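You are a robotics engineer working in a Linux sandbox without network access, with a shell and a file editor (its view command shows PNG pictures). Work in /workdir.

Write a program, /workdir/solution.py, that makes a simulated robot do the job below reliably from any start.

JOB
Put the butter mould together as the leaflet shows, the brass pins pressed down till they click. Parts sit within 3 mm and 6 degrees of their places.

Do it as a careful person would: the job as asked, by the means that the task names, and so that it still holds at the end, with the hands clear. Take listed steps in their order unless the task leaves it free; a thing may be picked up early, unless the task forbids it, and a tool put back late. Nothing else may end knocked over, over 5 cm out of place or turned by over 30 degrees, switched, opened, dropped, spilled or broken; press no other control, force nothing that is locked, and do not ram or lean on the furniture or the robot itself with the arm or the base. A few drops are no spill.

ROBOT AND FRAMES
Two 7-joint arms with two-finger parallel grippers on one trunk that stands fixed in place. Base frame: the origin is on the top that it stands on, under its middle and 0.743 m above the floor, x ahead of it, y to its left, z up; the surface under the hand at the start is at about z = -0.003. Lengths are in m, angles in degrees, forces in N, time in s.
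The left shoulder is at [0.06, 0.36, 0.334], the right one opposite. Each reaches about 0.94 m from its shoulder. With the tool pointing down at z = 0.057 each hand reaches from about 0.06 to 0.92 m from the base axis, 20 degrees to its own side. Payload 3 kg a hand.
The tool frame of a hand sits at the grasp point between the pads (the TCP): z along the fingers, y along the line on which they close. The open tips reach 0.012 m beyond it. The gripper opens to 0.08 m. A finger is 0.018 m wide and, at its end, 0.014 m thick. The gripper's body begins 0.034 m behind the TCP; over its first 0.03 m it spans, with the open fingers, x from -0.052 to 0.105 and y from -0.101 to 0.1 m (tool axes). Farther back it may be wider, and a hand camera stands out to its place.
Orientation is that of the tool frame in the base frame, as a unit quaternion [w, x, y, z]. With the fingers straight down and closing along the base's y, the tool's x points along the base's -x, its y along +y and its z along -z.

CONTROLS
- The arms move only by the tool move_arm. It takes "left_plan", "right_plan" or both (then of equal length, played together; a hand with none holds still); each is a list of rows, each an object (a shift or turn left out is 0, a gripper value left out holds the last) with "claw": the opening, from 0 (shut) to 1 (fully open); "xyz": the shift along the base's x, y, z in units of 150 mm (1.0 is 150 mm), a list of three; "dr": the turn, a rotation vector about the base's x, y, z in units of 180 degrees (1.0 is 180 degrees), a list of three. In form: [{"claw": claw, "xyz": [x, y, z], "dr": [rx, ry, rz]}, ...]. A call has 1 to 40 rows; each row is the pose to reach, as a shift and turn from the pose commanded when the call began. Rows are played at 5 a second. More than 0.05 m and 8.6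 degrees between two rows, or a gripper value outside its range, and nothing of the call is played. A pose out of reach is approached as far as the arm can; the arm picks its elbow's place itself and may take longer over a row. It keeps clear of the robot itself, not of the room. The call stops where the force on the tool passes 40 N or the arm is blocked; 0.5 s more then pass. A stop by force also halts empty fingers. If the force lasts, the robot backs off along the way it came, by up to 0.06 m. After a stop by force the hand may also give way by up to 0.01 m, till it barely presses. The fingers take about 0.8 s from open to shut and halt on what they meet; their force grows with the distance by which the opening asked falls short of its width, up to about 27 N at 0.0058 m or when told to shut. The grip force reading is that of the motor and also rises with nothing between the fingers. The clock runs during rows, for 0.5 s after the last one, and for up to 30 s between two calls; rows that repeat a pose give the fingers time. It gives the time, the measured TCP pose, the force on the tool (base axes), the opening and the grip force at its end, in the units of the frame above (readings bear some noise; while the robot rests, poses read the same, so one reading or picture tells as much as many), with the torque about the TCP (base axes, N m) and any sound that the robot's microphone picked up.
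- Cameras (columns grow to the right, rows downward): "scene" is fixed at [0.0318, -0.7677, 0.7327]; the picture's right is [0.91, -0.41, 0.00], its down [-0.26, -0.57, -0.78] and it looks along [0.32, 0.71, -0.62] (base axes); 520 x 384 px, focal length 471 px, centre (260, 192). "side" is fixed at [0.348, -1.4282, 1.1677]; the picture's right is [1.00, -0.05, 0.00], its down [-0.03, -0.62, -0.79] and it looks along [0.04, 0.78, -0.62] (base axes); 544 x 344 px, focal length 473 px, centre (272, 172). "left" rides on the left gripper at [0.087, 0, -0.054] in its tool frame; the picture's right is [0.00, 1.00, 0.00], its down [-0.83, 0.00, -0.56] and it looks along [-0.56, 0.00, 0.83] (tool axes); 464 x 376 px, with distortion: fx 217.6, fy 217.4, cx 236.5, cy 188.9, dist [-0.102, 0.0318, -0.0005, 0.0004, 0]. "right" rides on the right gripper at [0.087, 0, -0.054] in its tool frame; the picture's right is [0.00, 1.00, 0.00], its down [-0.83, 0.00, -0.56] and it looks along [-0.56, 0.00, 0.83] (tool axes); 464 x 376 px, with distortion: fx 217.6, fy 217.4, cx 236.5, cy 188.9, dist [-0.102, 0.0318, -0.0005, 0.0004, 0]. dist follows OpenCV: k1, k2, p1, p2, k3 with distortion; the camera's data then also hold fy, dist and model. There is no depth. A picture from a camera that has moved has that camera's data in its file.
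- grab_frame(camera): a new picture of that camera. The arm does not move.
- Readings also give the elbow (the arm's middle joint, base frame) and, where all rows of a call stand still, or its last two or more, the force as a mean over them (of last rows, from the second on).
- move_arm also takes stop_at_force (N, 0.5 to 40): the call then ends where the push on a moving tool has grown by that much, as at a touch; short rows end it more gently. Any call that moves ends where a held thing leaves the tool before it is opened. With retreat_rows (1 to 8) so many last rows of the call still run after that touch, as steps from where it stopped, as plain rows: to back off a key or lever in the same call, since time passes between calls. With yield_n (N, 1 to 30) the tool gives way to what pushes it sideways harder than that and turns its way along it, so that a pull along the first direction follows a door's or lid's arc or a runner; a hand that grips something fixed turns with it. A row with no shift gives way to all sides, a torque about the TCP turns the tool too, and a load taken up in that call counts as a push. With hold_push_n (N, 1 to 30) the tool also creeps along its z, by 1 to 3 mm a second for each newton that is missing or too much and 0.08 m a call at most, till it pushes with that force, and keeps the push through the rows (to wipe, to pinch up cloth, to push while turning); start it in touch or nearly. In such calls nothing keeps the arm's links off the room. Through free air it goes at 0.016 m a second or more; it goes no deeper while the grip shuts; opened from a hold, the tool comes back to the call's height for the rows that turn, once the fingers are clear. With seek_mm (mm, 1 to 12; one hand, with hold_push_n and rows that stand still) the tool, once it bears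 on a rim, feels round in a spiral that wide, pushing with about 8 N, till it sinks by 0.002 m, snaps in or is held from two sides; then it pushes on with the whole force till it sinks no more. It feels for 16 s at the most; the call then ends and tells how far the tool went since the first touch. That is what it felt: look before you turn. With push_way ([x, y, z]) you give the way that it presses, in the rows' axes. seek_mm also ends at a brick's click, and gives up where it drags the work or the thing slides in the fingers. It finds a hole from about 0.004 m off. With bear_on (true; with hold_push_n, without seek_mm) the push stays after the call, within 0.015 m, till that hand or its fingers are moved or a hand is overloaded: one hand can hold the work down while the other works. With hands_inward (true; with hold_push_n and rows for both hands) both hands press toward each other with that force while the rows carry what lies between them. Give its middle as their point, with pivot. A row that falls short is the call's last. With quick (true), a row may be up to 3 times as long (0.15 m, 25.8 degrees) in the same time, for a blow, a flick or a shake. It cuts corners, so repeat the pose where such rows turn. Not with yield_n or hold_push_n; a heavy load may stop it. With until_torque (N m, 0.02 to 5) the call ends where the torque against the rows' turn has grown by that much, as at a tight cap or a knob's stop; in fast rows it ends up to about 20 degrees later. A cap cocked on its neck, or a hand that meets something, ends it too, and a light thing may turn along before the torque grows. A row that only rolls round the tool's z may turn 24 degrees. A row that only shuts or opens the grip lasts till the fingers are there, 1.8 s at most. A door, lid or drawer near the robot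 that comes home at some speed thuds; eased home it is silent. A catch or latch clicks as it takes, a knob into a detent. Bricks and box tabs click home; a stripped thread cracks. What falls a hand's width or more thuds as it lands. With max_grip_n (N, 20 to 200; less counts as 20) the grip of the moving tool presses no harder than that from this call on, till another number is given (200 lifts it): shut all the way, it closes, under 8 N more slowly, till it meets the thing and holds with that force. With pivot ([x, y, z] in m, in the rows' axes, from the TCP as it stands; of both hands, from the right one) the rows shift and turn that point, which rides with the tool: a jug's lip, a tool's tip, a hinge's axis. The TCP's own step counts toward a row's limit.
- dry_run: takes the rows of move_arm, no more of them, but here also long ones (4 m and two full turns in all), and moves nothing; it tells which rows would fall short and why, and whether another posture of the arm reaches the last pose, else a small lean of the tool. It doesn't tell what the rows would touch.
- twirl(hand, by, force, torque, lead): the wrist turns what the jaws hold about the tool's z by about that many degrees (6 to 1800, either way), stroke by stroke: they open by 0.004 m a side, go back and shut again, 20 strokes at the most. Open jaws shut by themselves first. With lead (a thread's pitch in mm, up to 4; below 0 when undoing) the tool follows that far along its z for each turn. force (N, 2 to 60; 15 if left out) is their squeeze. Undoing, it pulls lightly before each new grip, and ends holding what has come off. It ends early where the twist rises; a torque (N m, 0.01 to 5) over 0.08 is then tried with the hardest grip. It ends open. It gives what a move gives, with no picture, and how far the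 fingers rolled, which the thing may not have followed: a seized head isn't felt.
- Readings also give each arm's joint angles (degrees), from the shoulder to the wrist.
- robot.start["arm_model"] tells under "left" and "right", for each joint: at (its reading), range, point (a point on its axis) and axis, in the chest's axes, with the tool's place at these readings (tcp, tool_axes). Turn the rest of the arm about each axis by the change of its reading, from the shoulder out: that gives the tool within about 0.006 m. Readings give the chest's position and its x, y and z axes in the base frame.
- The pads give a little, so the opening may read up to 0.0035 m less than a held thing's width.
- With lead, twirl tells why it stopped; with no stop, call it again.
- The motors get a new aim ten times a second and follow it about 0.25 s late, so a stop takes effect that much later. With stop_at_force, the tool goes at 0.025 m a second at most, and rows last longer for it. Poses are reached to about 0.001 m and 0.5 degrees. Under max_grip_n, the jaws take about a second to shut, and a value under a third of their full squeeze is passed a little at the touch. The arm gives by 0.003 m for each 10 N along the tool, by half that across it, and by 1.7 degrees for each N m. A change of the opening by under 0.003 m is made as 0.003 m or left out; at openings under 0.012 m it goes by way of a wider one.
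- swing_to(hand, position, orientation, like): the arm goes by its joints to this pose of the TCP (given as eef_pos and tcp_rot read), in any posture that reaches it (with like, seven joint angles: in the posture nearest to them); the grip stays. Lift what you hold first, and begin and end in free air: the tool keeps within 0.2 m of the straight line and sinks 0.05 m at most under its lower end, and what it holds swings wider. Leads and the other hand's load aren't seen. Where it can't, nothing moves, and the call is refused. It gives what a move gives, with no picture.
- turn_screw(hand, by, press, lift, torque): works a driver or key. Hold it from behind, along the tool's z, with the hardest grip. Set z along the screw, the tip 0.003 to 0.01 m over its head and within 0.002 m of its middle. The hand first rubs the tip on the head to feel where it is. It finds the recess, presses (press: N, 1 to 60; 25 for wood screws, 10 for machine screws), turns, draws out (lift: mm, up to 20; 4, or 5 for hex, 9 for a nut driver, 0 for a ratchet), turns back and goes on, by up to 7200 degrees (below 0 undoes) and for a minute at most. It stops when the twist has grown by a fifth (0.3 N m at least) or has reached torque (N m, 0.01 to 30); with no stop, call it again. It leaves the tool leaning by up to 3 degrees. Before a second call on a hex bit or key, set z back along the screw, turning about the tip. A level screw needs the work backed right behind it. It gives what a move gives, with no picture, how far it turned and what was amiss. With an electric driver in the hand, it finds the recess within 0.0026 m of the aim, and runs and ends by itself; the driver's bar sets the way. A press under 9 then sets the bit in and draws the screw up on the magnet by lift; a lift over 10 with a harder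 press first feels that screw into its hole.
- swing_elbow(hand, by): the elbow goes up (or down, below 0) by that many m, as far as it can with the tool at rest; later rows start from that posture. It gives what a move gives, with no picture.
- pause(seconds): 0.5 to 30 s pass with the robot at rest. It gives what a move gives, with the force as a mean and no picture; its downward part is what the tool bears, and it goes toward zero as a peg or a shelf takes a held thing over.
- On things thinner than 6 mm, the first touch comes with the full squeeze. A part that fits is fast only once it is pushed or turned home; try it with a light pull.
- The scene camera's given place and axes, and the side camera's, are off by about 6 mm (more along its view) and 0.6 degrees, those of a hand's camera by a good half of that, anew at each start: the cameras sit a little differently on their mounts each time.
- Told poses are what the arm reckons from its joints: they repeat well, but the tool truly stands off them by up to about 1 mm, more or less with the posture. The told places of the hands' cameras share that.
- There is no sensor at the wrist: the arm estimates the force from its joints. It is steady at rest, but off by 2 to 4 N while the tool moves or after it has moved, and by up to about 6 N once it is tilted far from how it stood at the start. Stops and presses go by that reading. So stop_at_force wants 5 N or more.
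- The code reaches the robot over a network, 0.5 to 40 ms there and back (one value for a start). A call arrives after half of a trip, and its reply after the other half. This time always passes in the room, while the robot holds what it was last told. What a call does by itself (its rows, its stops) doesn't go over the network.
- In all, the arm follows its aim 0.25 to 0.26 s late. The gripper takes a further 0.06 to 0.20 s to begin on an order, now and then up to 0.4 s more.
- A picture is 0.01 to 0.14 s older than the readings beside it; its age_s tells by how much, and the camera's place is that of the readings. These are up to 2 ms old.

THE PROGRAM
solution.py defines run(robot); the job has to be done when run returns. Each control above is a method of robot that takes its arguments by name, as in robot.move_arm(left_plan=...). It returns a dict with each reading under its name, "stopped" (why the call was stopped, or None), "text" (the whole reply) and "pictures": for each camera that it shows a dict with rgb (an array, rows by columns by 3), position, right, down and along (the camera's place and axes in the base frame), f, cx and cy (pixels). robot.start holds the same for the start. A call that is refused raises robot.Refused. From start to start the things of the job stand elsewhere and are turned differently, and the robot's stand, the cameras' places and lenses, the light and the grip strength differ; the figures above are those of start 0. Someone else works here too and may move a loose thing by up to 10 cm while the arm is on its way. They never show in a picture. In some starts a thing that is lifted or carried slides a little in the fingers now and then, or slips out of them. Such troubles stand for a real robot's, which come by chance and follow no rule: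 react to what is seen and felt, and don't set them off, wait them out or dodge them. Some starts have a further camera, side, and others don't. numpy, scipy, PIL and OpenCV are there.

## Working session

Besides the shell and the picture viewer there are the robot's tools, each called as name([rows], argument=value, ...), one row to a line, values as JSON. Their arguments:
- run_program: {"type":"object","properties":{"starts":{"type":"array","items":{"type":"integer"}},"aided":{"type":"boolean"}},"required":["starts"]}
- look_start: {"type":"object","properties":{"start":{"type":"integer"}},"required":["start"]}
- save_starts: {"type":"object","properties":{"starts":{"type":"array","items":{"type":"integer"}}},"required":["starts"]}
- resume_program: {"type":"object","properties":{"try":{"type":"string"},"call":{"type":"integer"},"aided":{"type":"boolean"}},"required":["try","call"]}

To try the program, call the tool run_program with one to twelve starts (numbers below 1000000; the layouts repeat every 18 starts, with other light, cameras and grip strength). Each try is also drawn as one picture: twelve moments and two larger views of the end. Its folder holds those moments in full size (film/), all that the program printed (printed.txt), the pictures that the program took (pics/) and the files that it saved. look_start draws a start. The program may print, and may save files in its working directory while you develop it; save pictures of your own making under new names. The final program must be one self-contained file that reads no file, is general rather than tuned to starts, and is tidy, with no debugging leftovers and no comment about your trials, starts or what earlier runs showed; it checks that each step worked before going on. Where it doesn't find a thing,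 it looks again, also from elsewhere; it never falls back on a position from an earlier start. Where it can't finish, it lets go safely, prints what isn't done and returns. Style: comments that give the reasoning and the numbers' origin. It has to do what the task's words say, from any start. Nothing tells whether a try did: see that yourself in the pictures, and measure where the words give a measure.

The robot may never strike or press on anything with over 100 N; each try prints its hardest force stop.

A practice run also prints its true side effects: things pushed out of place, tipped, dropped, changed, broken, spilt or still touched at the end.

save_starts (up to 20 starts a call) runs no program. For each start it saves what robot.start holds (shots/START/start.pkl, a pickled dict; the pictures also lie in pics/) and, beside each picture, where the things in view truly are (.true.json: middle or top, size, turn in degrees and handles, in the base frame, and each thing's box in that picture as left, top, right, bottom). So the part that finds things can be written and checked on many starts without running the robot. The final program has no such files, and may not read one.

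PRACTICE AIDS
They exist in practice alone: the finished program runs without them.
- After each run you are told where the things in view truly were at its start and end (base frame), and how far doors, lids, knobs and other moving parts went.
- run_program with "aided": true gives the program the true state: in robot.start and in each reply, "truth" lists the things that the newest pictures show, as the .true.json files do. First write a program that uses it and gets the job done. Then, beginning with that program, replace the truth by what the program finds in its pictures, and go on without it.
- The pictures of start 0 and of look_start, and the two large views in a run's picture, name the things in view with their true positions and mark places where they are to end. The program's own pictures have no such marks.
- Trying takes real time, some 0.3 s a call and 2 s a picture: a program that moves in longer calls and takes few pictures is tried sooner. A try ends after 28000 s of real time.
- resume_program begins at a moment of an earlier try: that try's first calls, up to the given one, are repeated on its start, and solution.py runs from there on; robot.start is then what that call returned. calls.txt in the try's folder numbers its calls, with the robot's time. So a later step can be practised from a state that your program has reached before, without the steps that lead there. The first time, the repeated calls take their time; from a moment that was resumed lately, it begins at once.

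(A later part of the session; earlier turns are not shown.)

```bash
cd /workdir && ls && wc -l src/*.py && cat build.sh && cat src/d_arm.py
```

```text
__pycache__
build.sh
dev
k.sh
n.sh
pics
runs
shots
solution.py
src
src_v1
src_v2
src_v3
src_v4
start0
   148 src/a_geom.py
   173 src/b_shapes.py
   551 src/c_vision.py
   329 src/d_arm.py
   743 src/e_job.py
    41 src/x_collect.py
    35 src/x_drops.py
    19 src/x_guard.py
    12 src/x_resume.py
    21 src/x_slips.py
    19 src/x_wig.py
    50 src/z_rec.py
  2141 total
#!/bin/bash
# build.sh dev [extra python] | final
cd /workdir/src
if [ "$1" = final ]; then cat a_geom.py b_shapes.py c_vision.py d_arm.py e_job.py | grep -v '#DEV$' > ../solution.py
else (cat a_geom.py b_shapes.py c_vision.py d_arm.py e_job.py z_rec.py; echo "SURVEY_ONLY=False"; echo "$2") > ../solution.py; fi
python -m py_compile ../solution.py && wc -l ../solution.py
# ---------------------------------------------------------------------------
# The arms
# ---------------------------------------------------------------------------

CAMERA = pose((0.087, 0, -0.054)) @ turn("y", -34)  # a hand camera in its tool frame, looking along z
# Ways to look at a point: the camera's heading, its slant from the vertical, and a factor on its distance.
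STANCES = np.array(list(itertools.product(range(-180, 180, 15), range(0, 61, 12), (1, 1.25))))
# The foot and the leaning pole of the stand between the arms.
STAND = joined([boxes_around([cuboid(110, 110, (0, 60)), cuboid((-110, 70), 56, (60, 115))], 5 * MM),
                capsule(np.array([0, 0, 0.11]), (-0.12, 0, 0.9), 0.03)])


def hand_solids(opening):
    """Fingers and body of a hand in its tool frame, from the gripper's data and its looks."""
    w = opening / 2 / MM
    fingers = [cuboid(width, (w * s, (w + thick) * s), z) for s in BOTH
               for width, thick, z in ((20, 15, (-10, 12)), (21, 21, (-22, -10)), (23, 27, (-36, -22)))]
    body = [cuboid(46, 204, (-60, -34)), cuboid(64, 204, (-100, -60)), cuboid((-52, -20), 44, (-80, -45)),
            cuboid((78, 107), 26, (-78, -46)), cuboid((30, 100), 24, (-125, -70))]  # camera and its rod
    return fingers, body


def hand_boxes(opening, margin=MM):
    """The hand, with a margin round the fingers, which are aimed by eye, and thrice that round the rest."""
    fingers, body = hand_solids(opening)
    return joined([boxes_around(fingers, margin), boxes_around(body, 3 * margin)])


def spun(v, axis, angle):
    """Vectors turned about a unit axis."""
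    along, angle = (v @ axis)[..., None] * axis, angle[..., None]
    return along + np.cos(angle) * (v - along) + np.sin(angle) * np.cross(axis, v)


def angle_about(axis, u, v):
    """The turn about the axis that brings u nearest to v."""
    return np.arctan2(np.cross(u, v) @ axis, (u * v).sum(-1) - (u @ axis) * (v @ axis))


def angle_giving(axis, u, v, product, branch):
    """The turn of u about the axis after which u . v equals the product (NaN if there is none)."""
    most = norm(np.cross(u, axis), axis=-1) * norm(np.cross(v, axis), axis=-1) + 1e-12
    cosine = (product - (u @ axis) * (v @ axis)) / most
    return angle_about(axis, u, v) + branch * np.arccos(np.where(abs(cosine) <= 1, cosine, np.nan))


class Chain:
    """Kinematics and bulk of one arm, from robot.start["arm_model"]. Works on stacks of postures."""

    def __init__(self, model, chest):
        self.rest, self.limits = np.radians(model["at"]), np.radians(model["range"])
        p = self.points = apply(chest, model["point"])
        a = np.array(model["axis"]) @ chest[:3, :3].T
        a = self.axes = a / norm(a, axis=1, keepdims=True)
        self.tool = chest @ pose(model["tcp"], Rotation.from_matrix(np.transpose(model["tool_axes"])).as_matrix())
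        self.shoulder = p[0]
        self.twists = np.zeros((7, 4, 4))
        self.twists[:, :3, :3], self.twists[:, :3, 3] = np.cross(np.eye(3), a[:, None]), np.cross(p, a)
        forearm = p[4] + a[4] * ((p[3] - p[4]) @ a[4])
        flange = self.tool[:3, 2]
        # Capsules 0.1 to 0.13 m thick round the links and joint housings, by carrying joint.
        links = [(0, capsule(p[0] - (0, 0, 0.33), p[0], 0.06)),
                 (0, capsule(p[1] - 0.07 * a[1], p[1] + 0.07 * a[1], 0.065)),
                 *[(0, capsule(p[0] - (0, 0, 0.14), p[0] + 0.07 * s * a[1], 0.055)) for s in BOTH],
                 (1, capsule(p[1], p[2], 0.06)),
                 (2, capsule(p[3] - 0.06 * a[3], p[3] + 0.06 * a[3], 0.06)),
                 (3, capsule(forearm, p[4], 0.06)),
                 (4, capsule(p[5] - 0.08 * a[5], p[5] + 0.08 * a[5], 0.05)),
                 (6, capsule(p[6] - 0.05 * flange, p[6] - 0.14 * flange, 0.05))]
        self.carrier, self.links = [j for j, _ in links], joined([c for _, c in links])
        # The arm's fixed foot is 0.14 m high and wide, and longer to the rear.
        self.foot = moved(pose(p[0] * (1, 1, 0)), boxes_around([cuboid((-90, 0), 6, (0, 100))], 0.07))

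    def shifts(self, q):
        """How each link has moved from the rest posture: (n, 7, 4, 4)."""
        angle = (np.atleast_2d(q) - self.rest)[..., None, None]
        D = np.eye(4) + np.sin(angle) * self.twists + (1 - np.cos(angle)) * (self.twists @ self.twists)
        for j in range(1, 7):
            D[:, j] = D[:, j - 1] @ D[:, j]
        return D

    def forward(self, q):
        return self.shifts(q)[:, 6] @ self.tool

    def inverse(self, targets):
        """Postures (n, 48, 7) for n tool poses, each with a cost: infinite if it is not possible.

        The last joint is tried every 15 degrees. The other six then follow in closed
        form, in two branches, since axes 1 to 3 meet in the shoulder and 5 and 6 in the wrist.
        """
        a, (shoulder, elbow, wrist, flange) = self.axes, self.points[[0, 3, 4, 6]]
        back = (self.tool @ inv(targets))[:, None, None]  # takes each target to the rest pose

        def backward(v, joints):
            v = (back[..., :3, :3] @ v[..., None])[..., 0]
            for j in joints:
                v = spun(v, a[j], d[j])
            return v

        across = np.cross((0, 0, 1), targets[:, None, None, :3, 3] - shoulder)
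        across /= norm(across, axis=-1, keepdims=True)  # axes 4 and 6 of an upright arm
        d = {6: angle_about(a[6], backward(across, ()), a[5]) + np.radians(np.arange(0, 360, 15))[:, None]}
        reach = spun(backward(shoulder, ()) + back[..., :3, 3] - flange, a[6], d[6]) + flange - wrist
        fore, upper = wrist - elbow, shoulder - elbow
        bend = -np.sign(angle_about(a[3], fore, upper))
        d[3] = angle_giving(a[3], fore, upper, (fore @ fore + upper @ upper - (reach ** 2).sum(-1)) / 2, bend)
        folded = spun(upper, a[3], -d[3]) - fore
        d[5] = angle_giving(a[5], reach, a[4], folded @ a[4], np.array(BOTH))
        d[4] = angle_about(a[4], spun(reach, a[5], d[5]), folded)
        first, second = (backward(axis, (6, 5, 4, 3)) for axis in a[:2])
        d[2] = (angle_giving(a[2], first, a[1], 0, 1) + self.rest[2] + np.pi / 2) % np.pi - np.pi / 2 - self.rest[2]
        d[1] = angle_about(a[1], spun(first, a[2], d[2]), a[0])
        d[0] = angle_about(a[0], spun(spun(second, a[2], d[2]), a[1], d[1]), a[1])
        q = self.rest + np.stack(np.broadcast_arrays(*(d[j] for j in range(7))), -1)
        centre = self.limits.mean(1)
        q = (q - centre + np.pi) % (2 * np.pi) - np.pi + centre
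        spare = np.degrees(np.minimum(q - self.limits[:, 0], self.limits[:, 1] - q).min(-1))
        lean = np.degrees(np.arccos(np.clip(backward(across, (6, 5, 4)) @ a[3], -1, 1)))
        # An upright elbow, untwisted links and room to the joints' limits cost least.
        cost = (lean / 30) ** 2 + abs(q[..., 2]) / 4 + q[..., 4] ** 2 + np.maximum(0, 12 - spare) / 6
        cost = np.where((spare > 3) & (lean < 65), cost, np.inf)
        return q.reshape(-1, 48, 7), cost.reshape(-1, 48)

    def best(self, targets):
        q, cost = self.inverse(targets)
        return q[np.arange(len(q)), cost.argmin(1)], cost.min(1)

    def boxes(self, q, on_tool):
        D = self.shifts(q)
        links = Boxes(D[:, self.carrier] @ self.links.T, self.links.size)
        return joined([links, moved(D[:, 6] @ self.tool, on_tool)])

    def room(self, q, on_tool, obstacles):
        """Clearance of each posture from the obstacles and from the arm's own column."""
        boxes = self.boxes(q, on_tool)
        boxes.size[5:9, 3] += 0.01  # the robot places its elbow itself, so the outer links need some play
        T, size = some(boxes, 7)
        column = clearance(Boxes(inv(self.shifts(q)[:, :1]) @ T, size), some(self.links, 0, 4))
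        return np.minimum(clearance(some(boxes, 5), obstacles), column - 0.005)


@cache
def grasps(shape):
    """Ways to hold a part: tool poses in its frame, their widths and costs, and which are deep and central.

    The fingers come through any face of the grip box, 24 mm deep (a pad's length) or
    till 2 mm short of the far face. Best is upright and in the middle; where that
    leaves no room, the hand shifts along the part or tilts about the line it closes on.
    """
    middle, size = shape.grip.mean(0), np.ptp(shape.grip, axis=0)
    found = []
    for axes in Rotation.create_group("O").as_matrix():
        length, width, height = abs(size @ axes)
        if width > 0.07:
            continue
        shifts = (0,) if length < 0.05 else np.linspace(-1, 1, 3 if length < 0.1 else 5) * (length / 2 - 0.02)
        depths = min(0.024, height - 0.002) * np.array([1] if shape.is_round else [1, 0.6])
        for spin, shift, depth, tilt in itertools.product((0, 30, 60) if shape.is_round else (0,), shifts, depths,
                                                          (0, 14, -14, 27, -27, 40, -40, 55, -55)):
            # Tilted, a corner of the 20 mm wide tip reaches deepest.
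            reach = 0.012 * np.cos(np.radians(tilt)) + 0.01 * np.sin(np.radians(abs(tilt)))
            tool = pose(middle, axes) @ pose((shift, 0, depth - reach - height / 2)) @ turn("y", tilt)
            aside = abs(shift) / 0.02 + (depth < depths[0])
            found.append((turn("z", spin) @ tool, width, abs(tilt) / 20 + aside, aside == 0))
    return [np.array(column) for column in zip(*found)]


def touches(*tilts):
    """Tool poses that set the shut fingertips on the origin (tilted, their lower edge), and their costs."""
    ways = list(itertools.product(range(0, 360, 15), sorted({s * tilt for tilt in tilts for s in BOTH})))
    tools = [turn("z", yaw) @ DOWN @ turn("y", tilt) @ pose((0.007 * np.sign(tilt), 0, -0.012)) for yaw, tilt in ways]
    return np.array(tools), abs(np.array(ways)[:, 1]) / 10


class Arm:
    """One arm's controls. All arms share `readings`, the robot's latest reply."""

    def __init__(self, robot, hand, readings):
        self.robot, self.hand, self.readings = robot, hand, readings
        chest = pose(readings["chest position"], np.transpose(readings["chest axes"]))
        self.chain = Chain(readings["arm_model"][hand], chest)
        self.mount = Frame(None, pose(), play(3, 0.35))  # how its camera sits off the told pose
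        self.parked = False
        self.failures = []  # tool poses that it could not get to
        self.clicked = False

    @property
    def T(self):
        w, x, y, z = self.readings[self.hand + "_tcp_rot"]
        return pose(self.readings[self.hand + "_eef_pos"], Rotation.from_quat([x, y, z, w]).as_matrix())

    @property
    def joints(self):
        return np.radians(self.readings[self.hand + "_joint angles"])

    @property
    def opening(self):
        return self.readings[self.hand + "_gripper_width"]

    @property
    def force(self):
        return np.array(self.readings[self.hand + "_wrist_force"])

    @property
    def boxes(self):
        hand = hand_boxes(self.opening, 0)
        T, size = some(self.chain.boxes(self.joints, hand), 0, len(self.chain.carrier))
        return joined([Boxes(T[0], size), moved(self.T, hand)])  # the told pose is more exact than the model's

    def failure(self, target, why):
        """A setback to raise; the pose is remembered, so that the next plan is another."""
        self.failures.append(target)
        return Setback(f"the {self.hand} arm {why}")

    def aversion(self, targets):
        """Extra cost of tool poses over or under a failed one, fading out at 6 cm or about 35 degrees."""
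        cost = np.zeros(len(targets))
        for gap in (targets - T for T in self.failures):
            cost += 12 * np.maximum(1 - norm(gap[:, :2, 3], axis=1) / 0.06 - norm(gap[:, :3, :3], axis=(1, 2)) / 0.85, 0)
        return cost

    def play(self, rows, **options):
        reply = self.robot.move_arm(**{self.hand + "_plan": rows}, **options)
        self.readings.update(reply)
        self.clicked |= any(sound in str(reply.get("heard")) for sound in ("snap", "click"))

    def rows_to(self, target, step):
        shift, twist = (target - self.T)[:3, 3], to_vector(target @ inv(self.T))[3:]
        count = min(40, 1 + int(max(norm(shift) / step, np.degrees(norm(twist)) / 6)))
        return [{"xyz": (shift * t / 0.15).tolist(), "dr": (twist * t / np.pi).tolist()}
                for t in np.arange(1, count + 1) / count]

    def rehearse(self, target):
        """Make sure that the robot's own guard and joint limits allow a straight move."""
        if "fall short" in self.robot.dry_run(**{self.hand + "_plan": self.rows_to(target, 0.015)})["text"]:
            raise self.failure(target, "cannot reach down")

    def move(self, target, step=0.03, **options):
        """A straight move of the tool, `step` a row."""
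        self.play(self.rows_to(target, step), **options)

    def set_opening(self, width):
        self.play([{"claw": min(1.0, float(width) / 0.08)}])

    def swing(self, goal, on_tool, obstacles):
        """Go to a posture by a free way."""
        self.parked = False
        for q in self.route(goal, on_tool, obstacles):
            T = self.chain.forward(q)[0]
            x, y, z, w = Rotation.from_matrix(T[:3, :3]).as_quat().tolist()
            try:
                self.readings.update(self.robot.swing_to(hand=self.hand, position=T[:3, 3].tolist(),
                                                         orientation=[w, x, y, z], like=np.degrees(q).tolist()))
            except self.robot.Refused:
                # Then the same way in straight pieces, which cut its arcs by under 1 cm.
                pieces = np.linspace(self.joints, q, 2 + int(abs(q - self.joints).sum() / 0.3))
                for piece in self.chain.forward(pieces[1:]):
                    self.move(piece)
                    if self.readings["stopped"]:
                        break
            if self.readings["stopped"] or differs(self.T, T, 0.01, 5):
                raise self.failure(T, "did not get through")

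    def bearing(self, point):
        x, y = (point - self.chain.shoulder)[:2]
        return np.degrees(np.arctan2(y, x))

    def out(self, bearing, radius, height):
        """A frame at this bearing and distance from the shoulder, with x pointing outward."""
        return pose(self.chain.shoulder * (1, 1, 0)) @ turn("z", bearing) @ pose((radius, 0, height))

    def stances(self, point, distance):
        """The tool poses for STANCES; headings count from the point's bearing."""
        return np.array([pose(point) @ turn("z", self.bearing(point) + heading) @ turn("y", -slant) @ DOWN
                         @ pose((0, 0, -distance * factor)) for heading, slant, factor in STANCES]) @ inv(CAMERA)

    def route(self, goal, on_tool, obstacles):
        """Postures to swing through: straight in the joints if that is free.

        Else a tree of ways grows from each end towards high postures till the two meet.
        """
        chain = self.chain

        def free_part(a, b):
            """How far the straight way from a to b is free; it keeps a third back from what blocks it."""
            q = np.linspace(a, b, 3 + int(abs(b - a).max() / 0.05))
            blocked = chain.room(q, on_tool, obstacles) < margin
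            return q[blocked.argmax() * 2 // 3] if blocked.any() else b

        def grow(tree, target):
            way = min(tree, key=lambda way: norm((way[-1] - target) * (1, 1, 1, 1, 0.5, 0.5, 0.3)))
            tree.append(way + [free_part(way[-1], target)])
            return tree[-1]

        def targets():
            yield goal
            attitudes = [turn("z", -self.bearing(T[:3, 3])) @ pose(axes=T[:3, :3])
                         for T in chain.forward([self.joints, goal])]
            draws = np.random.default_rng(0).uniform((-140, 0.22, 0.25, 0), (140, 0.6, 0.85, 360), (400, 4))
            q, cost = chain.best(np.array([self.out(*place) @ turn("z", spin) @ attitude
                                           for *place, spin in draws for attitude in attitudes]))
            slews = np.linspace(self.joints[0], goal[0], 7)  # also each end's posture, turned at the shoulder
            q = np.vstack([q[cost < 2]] + [np.r_[slew, end[1:]] for slew in slews for end in (self.joints, goal)])
            q = q[chain.room(q, on_tool, obstacles) > margin]
            yield from q[np.argsort(norm(q - self.joints, axis=1) ** 2 + norm(q - goal, axis=1) ** 2)]

        # 2 cm of room if that can be had. An elbow next to a wall has less.
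        for margin in np.minimum((0.02, 0.006), chain.room([self.joints, goal], on_tool, obstacles).min()) - MM:
            trees = [[[self.joints]], [[goal]]]
            for target, order in zip(targets(), itertools.cycle(BOTH)):
                first, second = trees[::order]
                tip = grow(first, target)[-1]
                if grow(second, tip)[-1] is tip:
                    way, legs = trees[0][-1] + trees[1][-1][-2::-1], []
                    while len(way) > 1:  # skip the corners that can be cut
                        skip = next((k for k in range(len(way) - 1, 1, -1) if free_part(way[0], way[k]) is way[k]), 1)
                        legs, way = legs + self.legs(way[0], way[skip]), way[skip:]
                    return legs
        raise self.failure(chain.forward(goal)[0], "has no free way")

    def legs(self, a, b):
        """A way cut into legs well inside swing_to's limits on straying and sinking, lest it choose another."""
        path = self.chain.forward(np.linspace(a, b, 15))[:, :3, 3]
        if (norm(path - np.linspace(path[0], path[-1], 15), axis=1).max() < 0.15
                and path[:, 2].min() > path[[0, -1], 2].min() - 0.035):
            return [b]
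        return self.legs(a, (a + b) / 2) + self.legs((a + b) / 2, b)
```

```bash
cd /workdir && sed -n 1,420p src/e_job.py
```

```text
# ---------------------------------------------------------------------------
# The job
# ---------------------------------------------------------------------------

HOVER = 0.12  # straight moves begin this far over a grip or seat: more than a pin's length
SPARE = 0.016  # the fingers open this much wider than the part
TOUCH = 8  # N; twice the error of the force reading
CATCH = 0.006  # a pin meets its catch this far from home
PRESS = 31  # N; a push fit takes up to about 25, and the force reading may be off by 6
# Where to try a seat, in mm along and across the pads; the slots catch a part about 1 mm each way.
PECKS = [(0, 0), (0.3, 0), (-1.5, 0), (1.5, 0), (-3, 0), (3, 0), (0, -1.5), (0, 1.5)]
# A part that touches down within so many mm of home is in (6 if not listed). On its slot's
# rim the block or a side stops at least 3.5 mm short, a pin on its catch 6 and beside its hole 14.
HOME = {BLOCK: 2.5, SIDE: 2.2, PIN: 10.5}
DETOUR = 5  # setting a part down to grip it anew costs as much as the most awkward direct grasp
# In the table's frame: its top, and the walls' beams 2 cm behind it and 8 cm to its left.
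ROOM = boxes_around([cuboid(3000, 3000, (-100, 0)), cuboid((435, 900), 3000, (0, 2000)),
                     cuboid(3000, (765, 1200), (0, 2000))])

# One carry: who takes which part how, and where on which support it goes; postures are those at HOVER.
Carry = namedtuple("Carry", "cost arm part grasp width start support spot end")
# The part stays in its slot and serves to drag what it sits in to the spot.
Drag = namedtuple("Drag", "cost arm part grasp width start spot")
# The shut fingertips, set on the part or behind it, slide it by the shift.
Nudge = namedtuple("Nudge", "cost arm part tool start shift on_top")


def is_at(part, seat):
    """The job allows 3 mm and 6 degrees; a little of that is left for the error of measuring."""
    return any(not differs(seat @ E, part.local, 2.5 * MM, 5) for E in equal_turns(part.shape))


class Job:
    def __init__(self, robot):
        self.robot, readings = robot, dict(robot.start)
        self.arms = self.left, self.right = [Arm(robot, hand, readings) for hand in ("left", "right")]
        self.feet = joined([STAND] + [arm.chain.foot for arm in self.arms])
        self.scene = Scene()
        self.room = None  # boxes in the table's frame, once that is found
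        self.base = None
        self.doubtful = {}  # things that have to be looked for before going on, and where
        self.origins = {}  # for each part that was taken: the parent, pose and freedom that it had
        self.seated = []
        self.unpressed = set()  # pins that stand on their catch
        self.chance = np.random.default_rng(0)

    # -- getting about ------------------------------------------------------

    def other(self, arm):
        return self.left if arm is self.right else self.right

    def load(self, arm):
        return next((thing for thing in self.scene.things if thing.parent is arm), None)

    def on_tool(self, arm):
        part = self.load(arm)
        return joined([hand_boxes(arm.opening)] + ([moved(part.local, part.shape.boxes)] if part else []))

    def obstacles(self, arm, other_links=None, without=None):
        """All that the arm could hit. Of the other arm, which can make way, maybe only the first links."""
        # The robot's own guard keeps a hand about 1 cm off the other arm and over 3 cm off the feet.
        groups = [STAND, grown(some(self.other(arm).boxes, 0, other_links), 0.01)]
        groups += [grown(each.chain.foot, 0.035) for each in self.arms]
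        groups += [grown(some(self.other(arm).boxes, 0, 1), 0.018)]  # its shoulder, however that is turned
        groups += [thing.boxes for thing in self.scene.things if thing.parent is not arm and thing is not without]
        return joined(groups + ([moved(self.scene.table.T, self.room)] if self.room else []))

    def rate(self, arm, targets, obstacles):
        """Postures for these tool poses, and their costs; 4 cm of room are wanted."""
        q, cost = arm.chain.best(targets)
        possible = np.isfinite(cost)
        room = arm.chain.room(q[possible], self.on_tool(arm), obstacles)
        cost[possible] += np.where(room > 0, 150 * np.maximum(0.04 - room, 0), np.inf)
        cost[possible] += abs(q[possible] - arm.joints).max(1) / 4
        return np.nan_to_num(q), cost + arm.aversion(targets)

    def swing(self, arm, goal):
        arm.swing(goal, self.on_tool(arm), self.obstacles(arm))

    def park(self, arm, keep_clear):
        """Hold the hand high, away from the table's middle and the other arm, the shoulder turned off these boxes."""
        outward = np.sign(arm.chain.shoulder[1])
        reaches = ((0.45, 0.45), (0.45, 0.55), (0.33, 0.55), (0.3, 0.75), (0.27, 0.85))  # radius and height
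        places = itertools.product(range(-70, 141, 10), reaches)
        targets = np.array([arm.out(bearing * outward, *place) @ DOWN for bearing, place in places])
        q, cost = self.rate(arm, targets, joined([self.obstacles(arm), grown(keep_clear, 0.025)]))
        for point, distance in ((self.scene.table.T[:3, 3], 0.5), (self.other(arm).chain.shoulder, 0.85)):
            cost += 15 * np.maximum(distance - norm(targets[:, :2, 3] - point[:2], axis=1), 0)
        cost += abs(q[:, 0]) / 2 - 300 * clearance(some(arm.chain.boxes(q, self.on_tool(arm)), 1, 5), keep_clear, 0.04)
        if np.isinf(cost.min()):
            raise Setback(f"the {arm.hand} arm cannot make way")
        self.swing(arm, q[cost.argmin()])
        arm.parked = True

    def make_way(self, arm, goal):
        """Get the other arm out of the way of this posture, and of going down from there."""
        other, (T, size) = self.other(arm), arm.chain.boxes(goal, self.on_tool(arm))
        wanted = joined([Boxes(raised(T[0], -depth), size) for depth in (0, HOVER)])
        if not other.parked or clearance(moved(pose()[None], some(other.boxes, 1)), wanted)[0] < 0.03:
            self.park(other, wanted)

    def travel(self, arm, goal):
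        self.make_way(arm, goal)
        self.swing(arm, goal)

    # -- looking ------------------------------------------------------------

    def picture(self, arm):
        arm.readings.update(self.robot.pause(seconds=0.5))  # pictures lag the readings, so come to rest first
        picture = self.robot.grab_frame(camera=arm.hand)["pictures"][arm.hand]
        return View(picture, arm.mount, joined([self.feet, self.left.boxes, self.right.boxes]))

    def look_at(self, point, distance, arms, slant=0, heading=None):
        """A picture of the point by the best placed of the arms; the heading counts from its bearing."""
        penalty = abs(STANCES[:, 1] - slant) / 15 + 4 * (STANCES[:, 2] - 1)
        if heading is not None:
            penalty += abs((STANCES[:, 0] - heading + 180) % 360 - 180) / 30
        options = []
        for arm in arms:
            q, cost = self.rate(arm, arm.stances(point, distance), self.obstacles(arm, 1))
            options += zip(cost + penalty, q, itertools.repeat(arm))
        cost, q, arm = min(options, key=lambda option: option[0])
        if np.isfinite(cost):
            with suppress(Setback):  # the callers make do with fewer pictures
                self.travel(arm, q)
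                return [self.picture(arm)]
        return []

    def look_across(self, arm):
        """A picture of the arm's load by the other hand, as nearly as may be along the line that the fingers close on.

        It shows what their own camera hardly can: how the part has pivoted between them.
        """
        other, part = self.other(arm), self.load(arm)
        point = apply(part.T, part.shape.middle / 2)
        targets = other.stances(point, 0.2)
        q, cost = self.rate(other, targets, self.obstacles(other))
        cost += 8 * (1 - abs((targets @ CAMERA)[:, :3, 2] @ arm.T[:3, 1]))
        sights = moved(targets @ CAMERA, capsule((0, 0, 0), (0, 0, 0.2), 5 * MM))
        cost[clearance(sights, arm.boxes) < 0] += 8
        views = []
        if np.isfinite(cost.min()):
            with suppress(Setback):
                self.swing(other, q[cost.argmin()])
                views.append(self.picture(other))
            self.make_way(arm, arm.joints)
        return views

    def overview(self, heading=None):
        """Four pictures along the table; from 0.42 m each shows about 0.8 x 0.5 m."""
        stations = ((self.right, -0.45), (self.right, -0.1), (self.left, 0.4), (self.left, 0.1))
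        views = []
        for arm, y in stations:
            point = apply(self.scene.table.T, (0, y, 0))
            views += self.look_at(point, 0.42, [arm], 0, heading) or self.look_at(point, 0.42, self.arms, 0, heading)
        return views

    def survey(self, attempt):
        """Find the table and all things, and calibrate the cameras on them."""
        scene, right = self.scene, self.right
        for arm in self.arms:
            arm.move(raised(arm.T, max(0.42 - arm.T[2, 3], 0)))  # well above the leaflet
        views = [self.picture(arm) for arm in self.arms]
        # Till the walls are known only the right arm swings, drawn in over the table.
        bearing = np.clip(right.bearing(right.T[:3, 3]), -40, 40)
        for heading in np.array([90, 35, -30]) + 10 * attempt:
            target = right.out(bearing, 0.36, 0.45) @ turn("z", heading - bearing) @ turn("y", 10) @ DOWN
            q, cost = self.rate(right, target[None], self.obstacles(right))
            if np.isfinite(cost[0]):
                self.swing(right, q[0])
                views.append(self.picture(right))
        scene.things = []
        fill = scene.find_table(views)
        note('table', fill, to_vector(scene.table.T))  #DEV
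        if fill < 0.15:
            raise Setback("the table was not found")
        centre = scene.table.T[:3, 3]

        def discover(shape, freedom, enough):
            thing = Thing(shape, scene.table, pose(), freedom)
            scene.things += [thing] + [Thing(part, thing, slot, SLOTTED) for part, slot in RACKS.get(shape, ())]
            match = scene.find(thing, views, centre, TABLE[1] / 2)
            note('discover', thing, match, np.round([r[0] for r in scene.results], 2))  #DEV
            if match < enough:
                raise Setback(f"the {shape.name} was not found")
            thing.freedom, thing.home = LYING, thing.local
            return thing

        # Till the things are known, keep above the tallest of them, the leaflet.
        self.room = joined([ROOM, boxes_around([cuboid(*TABLE / MM, (0, 270))])])
        views += self.overview(None if attempt == 0 else 120 * attempt)
        scene.find_table(views)
        leaflet = discover(LEAFLET, LYING + play((0, 0, 2), 0), 0.15)  # its top does not show against the wall
        self.room = joined([ROOM, boxes_around([cuboid(*TABLE / MM, (0, 115))])])  # the next tallest are the pins
        note('table', to_vector(scene.table.T))  #DEV
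        self.base = discover(BASE, LYING + play((0, 0, 10), 0), SURE)
        for arm, heading in itertools.product(self.arms, (-70, 70)):
            views += self.look_at(self.base.middle, 0.27, [arm], 24, heading)
        unknowns = [scene.table, self.left.mount, self.right.mount]
        scene.adjust(views, unknowns + [self.base], (12, 8, 5, 3, 2))
        scene.adjust(views, [leaflet], (12, 8, 5, 3))
        for shape in (LONG_DRAINER, SHORT_DRAINER, PRESSER, BLOCK, YOKE, YOKE):
            discover(shape, LYING, SEEN)
        scene.things.remove(leaflet)  # its model is too rough to calibrate on
        scene.adjust(views[5:], unknowns + scene.things + views[5:], (5, 3, 2, 2))
        scene.things.append(leaflet)
        for thing in scene.things:
            scene.check_grooves(thing, views[5:])
        self.room = ROOM
        note('calibrated', *unknowns, *scene.things)  #DEV

    def observe(self, arm, wanted):
        """Take a picture; measure the arm's load and the wanted thing, and notice what was moved."""
        scene, view, part = self.scene, self.picture(arm), self.load(arm)
        if part:
            self.check_grip(arm)
            scene.follow(part, [view])
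        found = wanted is scene.table or scene.track(wanted, view)
        for thing in scene.things:
            if thing.parent is scene.table and thing is not wanted and thing.shape is not LEAFLET:
                match, count = scene.match(scene.group(thing), [view])
                if count > 50 and match < 0.3:
                    scene.track(thing, view)
        if not found:
            raise self.doubt(wanted, Setback(f"the {wanted.shape.name} is not where it was"))
        return view

    def doubt(self, thing, setback=None):
        self.doubtful[thing] = thing.middle
        return setback

    def unseat(self, part):
        self.seated.remove(part)
        self.unpressed.discard(part)

    def seek(self, thing, centre, last_round=False):
        """Look for a thing from up to six sides; if it is not there, all over the table, and closely again."""
        scene, views, before = self.scene, [], (thing.parent, thing.rest, thing.freedom)
        arms = [arm for arm in self.arms if not self.load(arm)]
        for headings, enough in (((-30, 90), GOOD), ((150, 30, -90, -150), SEEN)):
            for heading in headings:  # the angles vary, so that a second search sees more than the first
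                views += self.look_at(centre, 0.26, arms, 24, heading + self.chance.uniform(-15, 15))
            if len(views) < 2:
                continue
            thing.put(*before)
            scene.adjust(views, [other for other in scene.things if other.parent is scene.table], (4, 2))
            scene.adjust(views, [other for other in scene.things if other.parent not in self.arms], (2, 2))
            stays = scene.match([thing], views)[0]
            note('stays', thing, stays)  #DEV
            fitted = (thing.parent, thing.local, thing.freedom)
            match = scene.locate(thing, views, centre, 0.3) if stays < GOOD else 0
            if match < max(stays + 0.08, enough):
                thing.put(*fitted)
            elif thing in self.seated and (thing.parent is not self.base or not is_at(thing, before[1])):
                self.unseat(thing)
            if max(stays, match - 0.1 * (len(views) < 3)) > enough:
                for other in scene.things:  # what has it knocked over?
                    match, count = scene.match([other], views)
                    if match < 0.3 and count > 40 * len(views) and other.shape not in (PIN, LEAFLET):
                        note('knocked', other, match, count)  #DEV
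                        self.doubt(other)
                return
        if not last_round:
            scene.locate(thing, views + self.overview(), scene.table.T[:3, 3], TABLE[1] / 2)
            centre = thing.middle
            thing.put(*before)
            return self.seek(thing, centre, True)
        if thing not in self.seated:
            raise Setback(f"the {thing.shape.name} was not found")
        print(f"Felt, but not confirmed by sight: the seat of a {thing.shape.name}.")

    # -- planning -----------------------------------------------------------

    def reach(self, arm, part, T, tools, widths):
        """For the part at T, the cost of each grasp (infinite if not possible) and its posture at HOVER."""
        around, itself = self.obstacles(arm, 1, part), moved(T, part.shape.boxes)
        obstacles = joined([around, itself])
        targets, lifts = T @ tools, np.array([raised(pose(), height) for height in (0, HOVER / 2, HOVER)])
        costs, postures = np.full(len(tools), np.inf), np.zeros((len(tools), 7))
        from_above = (targets[:, 2, 2] < 0.1) & (abs(targets[:, 2, 1]) < 0.35)
        for width in np.unique(widths.round(4)):
            hand = hand_boxes(min(width + SPARE, 0.08) if width else 0)
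            index = np.flatnonzero(from_above & (widths.round(4) == width))
            index = index[clearance(moved(targets[index], hand), obstacles, MM) > 0]
            index = index[clearance(moved(targets[index], hand_boxes(width - 2 * MM)), around, MM) > 0]
            if not len(index):
                continue
            q, cost = arm.chain.inverse((lifts @ targets[index, None]).reshape(-1, 4, 4))
            q, cost = q.reshape(len(index), 3, -1, 7), cost.reshape(len(index), 3, -1).max(1)
            for _ in range(4):  # the cheapest postures in turn, till one has room
                rows = np.flatnonzero(np.isfinite(cost.min(1)) & np.isinf(costs[index]))
                best = cost[rows].argmin(1)
                room = arm.chain.room(q[rows, :, best].reshape(-1, 7), hand, obstacles).reshape(-1, 3)
                cramped = 50 * np.maximum(0.04 - room[:, 2], 0)  # up there, only the robot and the walls are near
                costs[index[rows]] = np.where(room.min(1) > 0, cost[rows, best] + cramped, np.inf)
                postures[index[rows]], cost[rows, best] = q[rows, 2, best], np.inf
        blind = (targets @ CAMERA)[:, 2, 2] > -0.2  # a camera that looks level misses what is under the hand
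        return costs + 3 * blind + arm.aversion(targets), postures

    def surroundings(self, thing):
        return joined([other.boxes for other in self.scene.things if not other.rides_on(thing)] + [self.feet])

    def free_places(self, part):
        """Places on the table in front of the robot and 9 cm clear of all things, the handiest first."""
        places = np.array([pose((x, y, 0)) for x in np.arange(-0.3, 0.31, 0.03) for y in np.arange(-0.57, 0.58, 0.03)])
        T = self.scene.table.T @ places
        clear = clearance(moved(T, boxes_around([cuboid(0, 0, (0, 10))], 0.09)), self.surroundings(part)) > 0
        # An arm is at its best about 0.5 m from its shoulder, and of little use 0.22 m nearer or farther.
        off = np.array([norm(T[:, :2, 3] - arm.chain.shoulder[:2], axis=1) - 0.5 for arm in self.arms])
        good = clear & (T[:, 0, 3] > 0.15) & (abs(off).min(0) < 0.22)
        return places[good][norm(off, axis=0)[good].argsort()]

    def plan(self, parts, seats):
        """The cheapest carry of one of the parts to a seat, or to a spot from where that is easy.

        Where no hand has room at a part or at a seat, it is a shift of the part, its drainer or the mould.
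        """
        shape, table = parts[0].shape, self.scene.table
        tools, widths, costs, plain = grasps(shape)
        if parts[0].parent in self.arms:  # only the grasp that it has will do for this carry
            part, arm = parts[0], parts[0].parent
            tools, widths, costs = np.r_[tools, [inv(part.local)]], np.r_[widths, arm.opening], np.r_[costs, 0]
            plain = np.r_[plain, False]
            takes = {(arm, part): (np.r_[np.full(len(costs) - 1, np.inf), 0], np.zeros((len(costs), 7)))}
        else:
            takes = {(arm, part): self.reach(arm, part, part.T, tools, widths) for arm in self.arms for part in parts}
            for part in parts:
                if all(np.isinf(takes[arm, part][0].min()) for arm in self.arms):
                    if part.parent is not table and part.T[2, 2] > 0.9:
                        return self.plan_drag(part.parent, part.rest, shape)
                    if all(np.isinf(take.min()) for take, _ in takes.values()):
                        return self.plan_nudge(part)

        def puts(support, spot):
            T = raised(support.T @ spot, CATCH * (shape is PIN and support is self.base))
            return {arm: self.reach(arm, parts[0], T, tools, widths) for arm in self.arms}

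        def carries(support, spot, put, extra):
            for (arm, part), (take, starts) in takes.items():
                total = costs + take + put[arm][0] + extra
                k = total.argmin()
                yield Carry(total[k], arm, part, tools[k], widths[k], starts[k], support, spot, put[arm][1][k])

        options, seating = [], {arm: np.full(len(costs), np.inf if seats else 0) for arm in self.arms}
        for seat in seats:
            ways = [(seat @ E, puts(self.base, seat @ E)) for E in equal_turns(shape)]
            if all(np.isinf(put[arm][0].min()) for _, put in ways for arm in self.arms) and len(takes) > 1:
                return self.plan_drag(self.base, seat, shape)
            for spot, put in ways:
                options += carries(self.base, spot, put, 0)
                seating = {arm: np.minimum(seating[arm], put[arm][0]) for arm in self.arms}
        upright = all(part.T[2, 2] > 0.9 for part in parts) and shape is not PIN
        rests = [rest @ E for rest in resting_poses(shape)[:1 if upright else None]
                 for E in equal_turns(shape)[:1 if shape is PIN or abs(rest[2, 2]) > 0.9 else None]]
        useful = plain | np.isfinite([take for take, _ in takes.values()] + list(seating.values())).any(0)
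        widths, places, stops = np.where(useful, widths, np.nan), self.free_places(parts[0]), []
        for count in range(5):
            if not len(places) or any(option.cost < DETOUR + 2 + count * (0 if upright else DETOUR) for option in options):
                break
            spots = [places[0] @ turn("z", yaw) @ rest for rest in rests for yaw in range(0, 360, 60)]
            stops += [(spot, puts(table, spot)) for spot in spots]
            places = places[norm(places - places[0], axis=(1, 2)) > 0.12]
            onward = seating  # for each arm and grasp, the least cost from there to a seat
            for _ in range(3):  # turning a part over can take that many stops
                extras = [DETOUR + min((costs + put[arm][0] + onward[arm]).min() for arm in self.arms) for _, put in stops]
                for (_, put), extra in zip(stops, extras):
                    onward = {arm: np.minimum(onward[arm], put[arm][0] + extra) for arm in self.arms}
            for (spot, put), extra in zip(stops, extras):
                options += carries(table, spot, put, extra)
        if any(np.isfinite(option.cost) for option in options):
            return min(options, key=lambda option: option.cost)
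        if parts[0].parent is table:
            return self.plan_nudge(parts[0])
        raise Setback(f"no way was found to bring the {shape.name} to its seat")

    def plan_drag(self, support, slot, shape):
        """A drag of a drainer or the mould, by a part that sits in it, that makes room for a hand at the slot.

        It stays within 4 cm and 24 degrees of where it was found: the job allows 5 cm and 30.
        """
        table = self.scene.table
        handles = [t for t in self.scene.group(support) if t.shape in (BLOCK, SIDE, END, PIN) and t.T[2, 2] > 0.995]
        shifts = [np.zeros(3)] + [turn("z", a)[:3, 0] * r for a in range(0, 360, 20) for r in (0.02, 0.04)]
        spots = np.array([pose(shift) @ support.home @ turn("z", a) for shift in shifts for a in range(-24, 25, 12)])
        others = self.surroundings(support)
        gaps = clearance(moved(table.T @ np.r_[spots, [support.local]], support.shape.boxes), others)
        spots = spots[gaps[:-1] >= min(6 * MM, gaps[-1])]
        tools, widths, costs, _ = grasps(shape)
        upright = (costs == 0) & (tools[:, 2, 2] < -0.9)
        width = widths[upright].min()
        hands = [moved(table.T @ spots @ slot @ tool, hand_boxes(width + SPARE))
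                 for tool in tools[upright & (widths < width + MM)]]
        room = np.max([clearance(hand, joined([others, moved(table.T, ROOM)]), 0.2) for hand in hands], 0)
        for spot in spots[np.argsort(-room)[:12]]:
            options, before = [], (support.rest, support.offset)
            for part, arm in itertools.product(handles, self.arms):
                tools, widths, costs, _ = grasps(part.shape)
                take, starts = self.reach(arm, part, part.T, tools, widths)
                support.put(table, spot, LYING)
                put, ends = self.reach(arm, part, part.T, tools, widths)
                support.rest, support.offset = before
                total = costs + take + put + 20 * part.shape.is_round  # a pin cannot steer
                total[abs(starts - ends).max(1) > 1] = np.inf  # no change of posture under way
                k = total.argmin()
                options.append(Drag(total[k], arm, part, tools[k], widths[k], starts[k], spot))
            if any(np.isfinite(option.cost) for option in options) and differs(spot, support.local, 0.01, 6):
                return min(options, key=lambda option: option.cost)
        raise Setback(f"there is no room for a hand at the {support.shape.name}")

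    def plan_nudge(self, part):
        """A slide of a loose part by 2 to 8 cm (farther, it may stray): to where it can be gripped, or towards room."""
        free = KDTree((self.scene.table.T @ self.free_places(part))[:, :3, 3] - part.middle)
        others, (tools, widths, costs, _), ways = self.surroundings(part), grasps(part.shape), []
        for angle in range(0, 360, 15):
            shifts = np.outer(np.arange(9) * 0.01, turn("z", angle)[:3, 0])
            gaps = clearance(moved(np.array([pose(shift) for shift in shifts]), part.boxes), others)
            count = np.sum(np.minimum.accumulate(gaps) > min(gaps[0], 0) - 3 * MM)
            if count > 2:
                k = 2 + (gaps + norm(shifts, axis=1) / 4)[2:count].argmax()
                takes = [costs + self.reach(arm, part, pose(shifts[k]) @ part.T, tools, widths)[0] for arm in self.arms]
```

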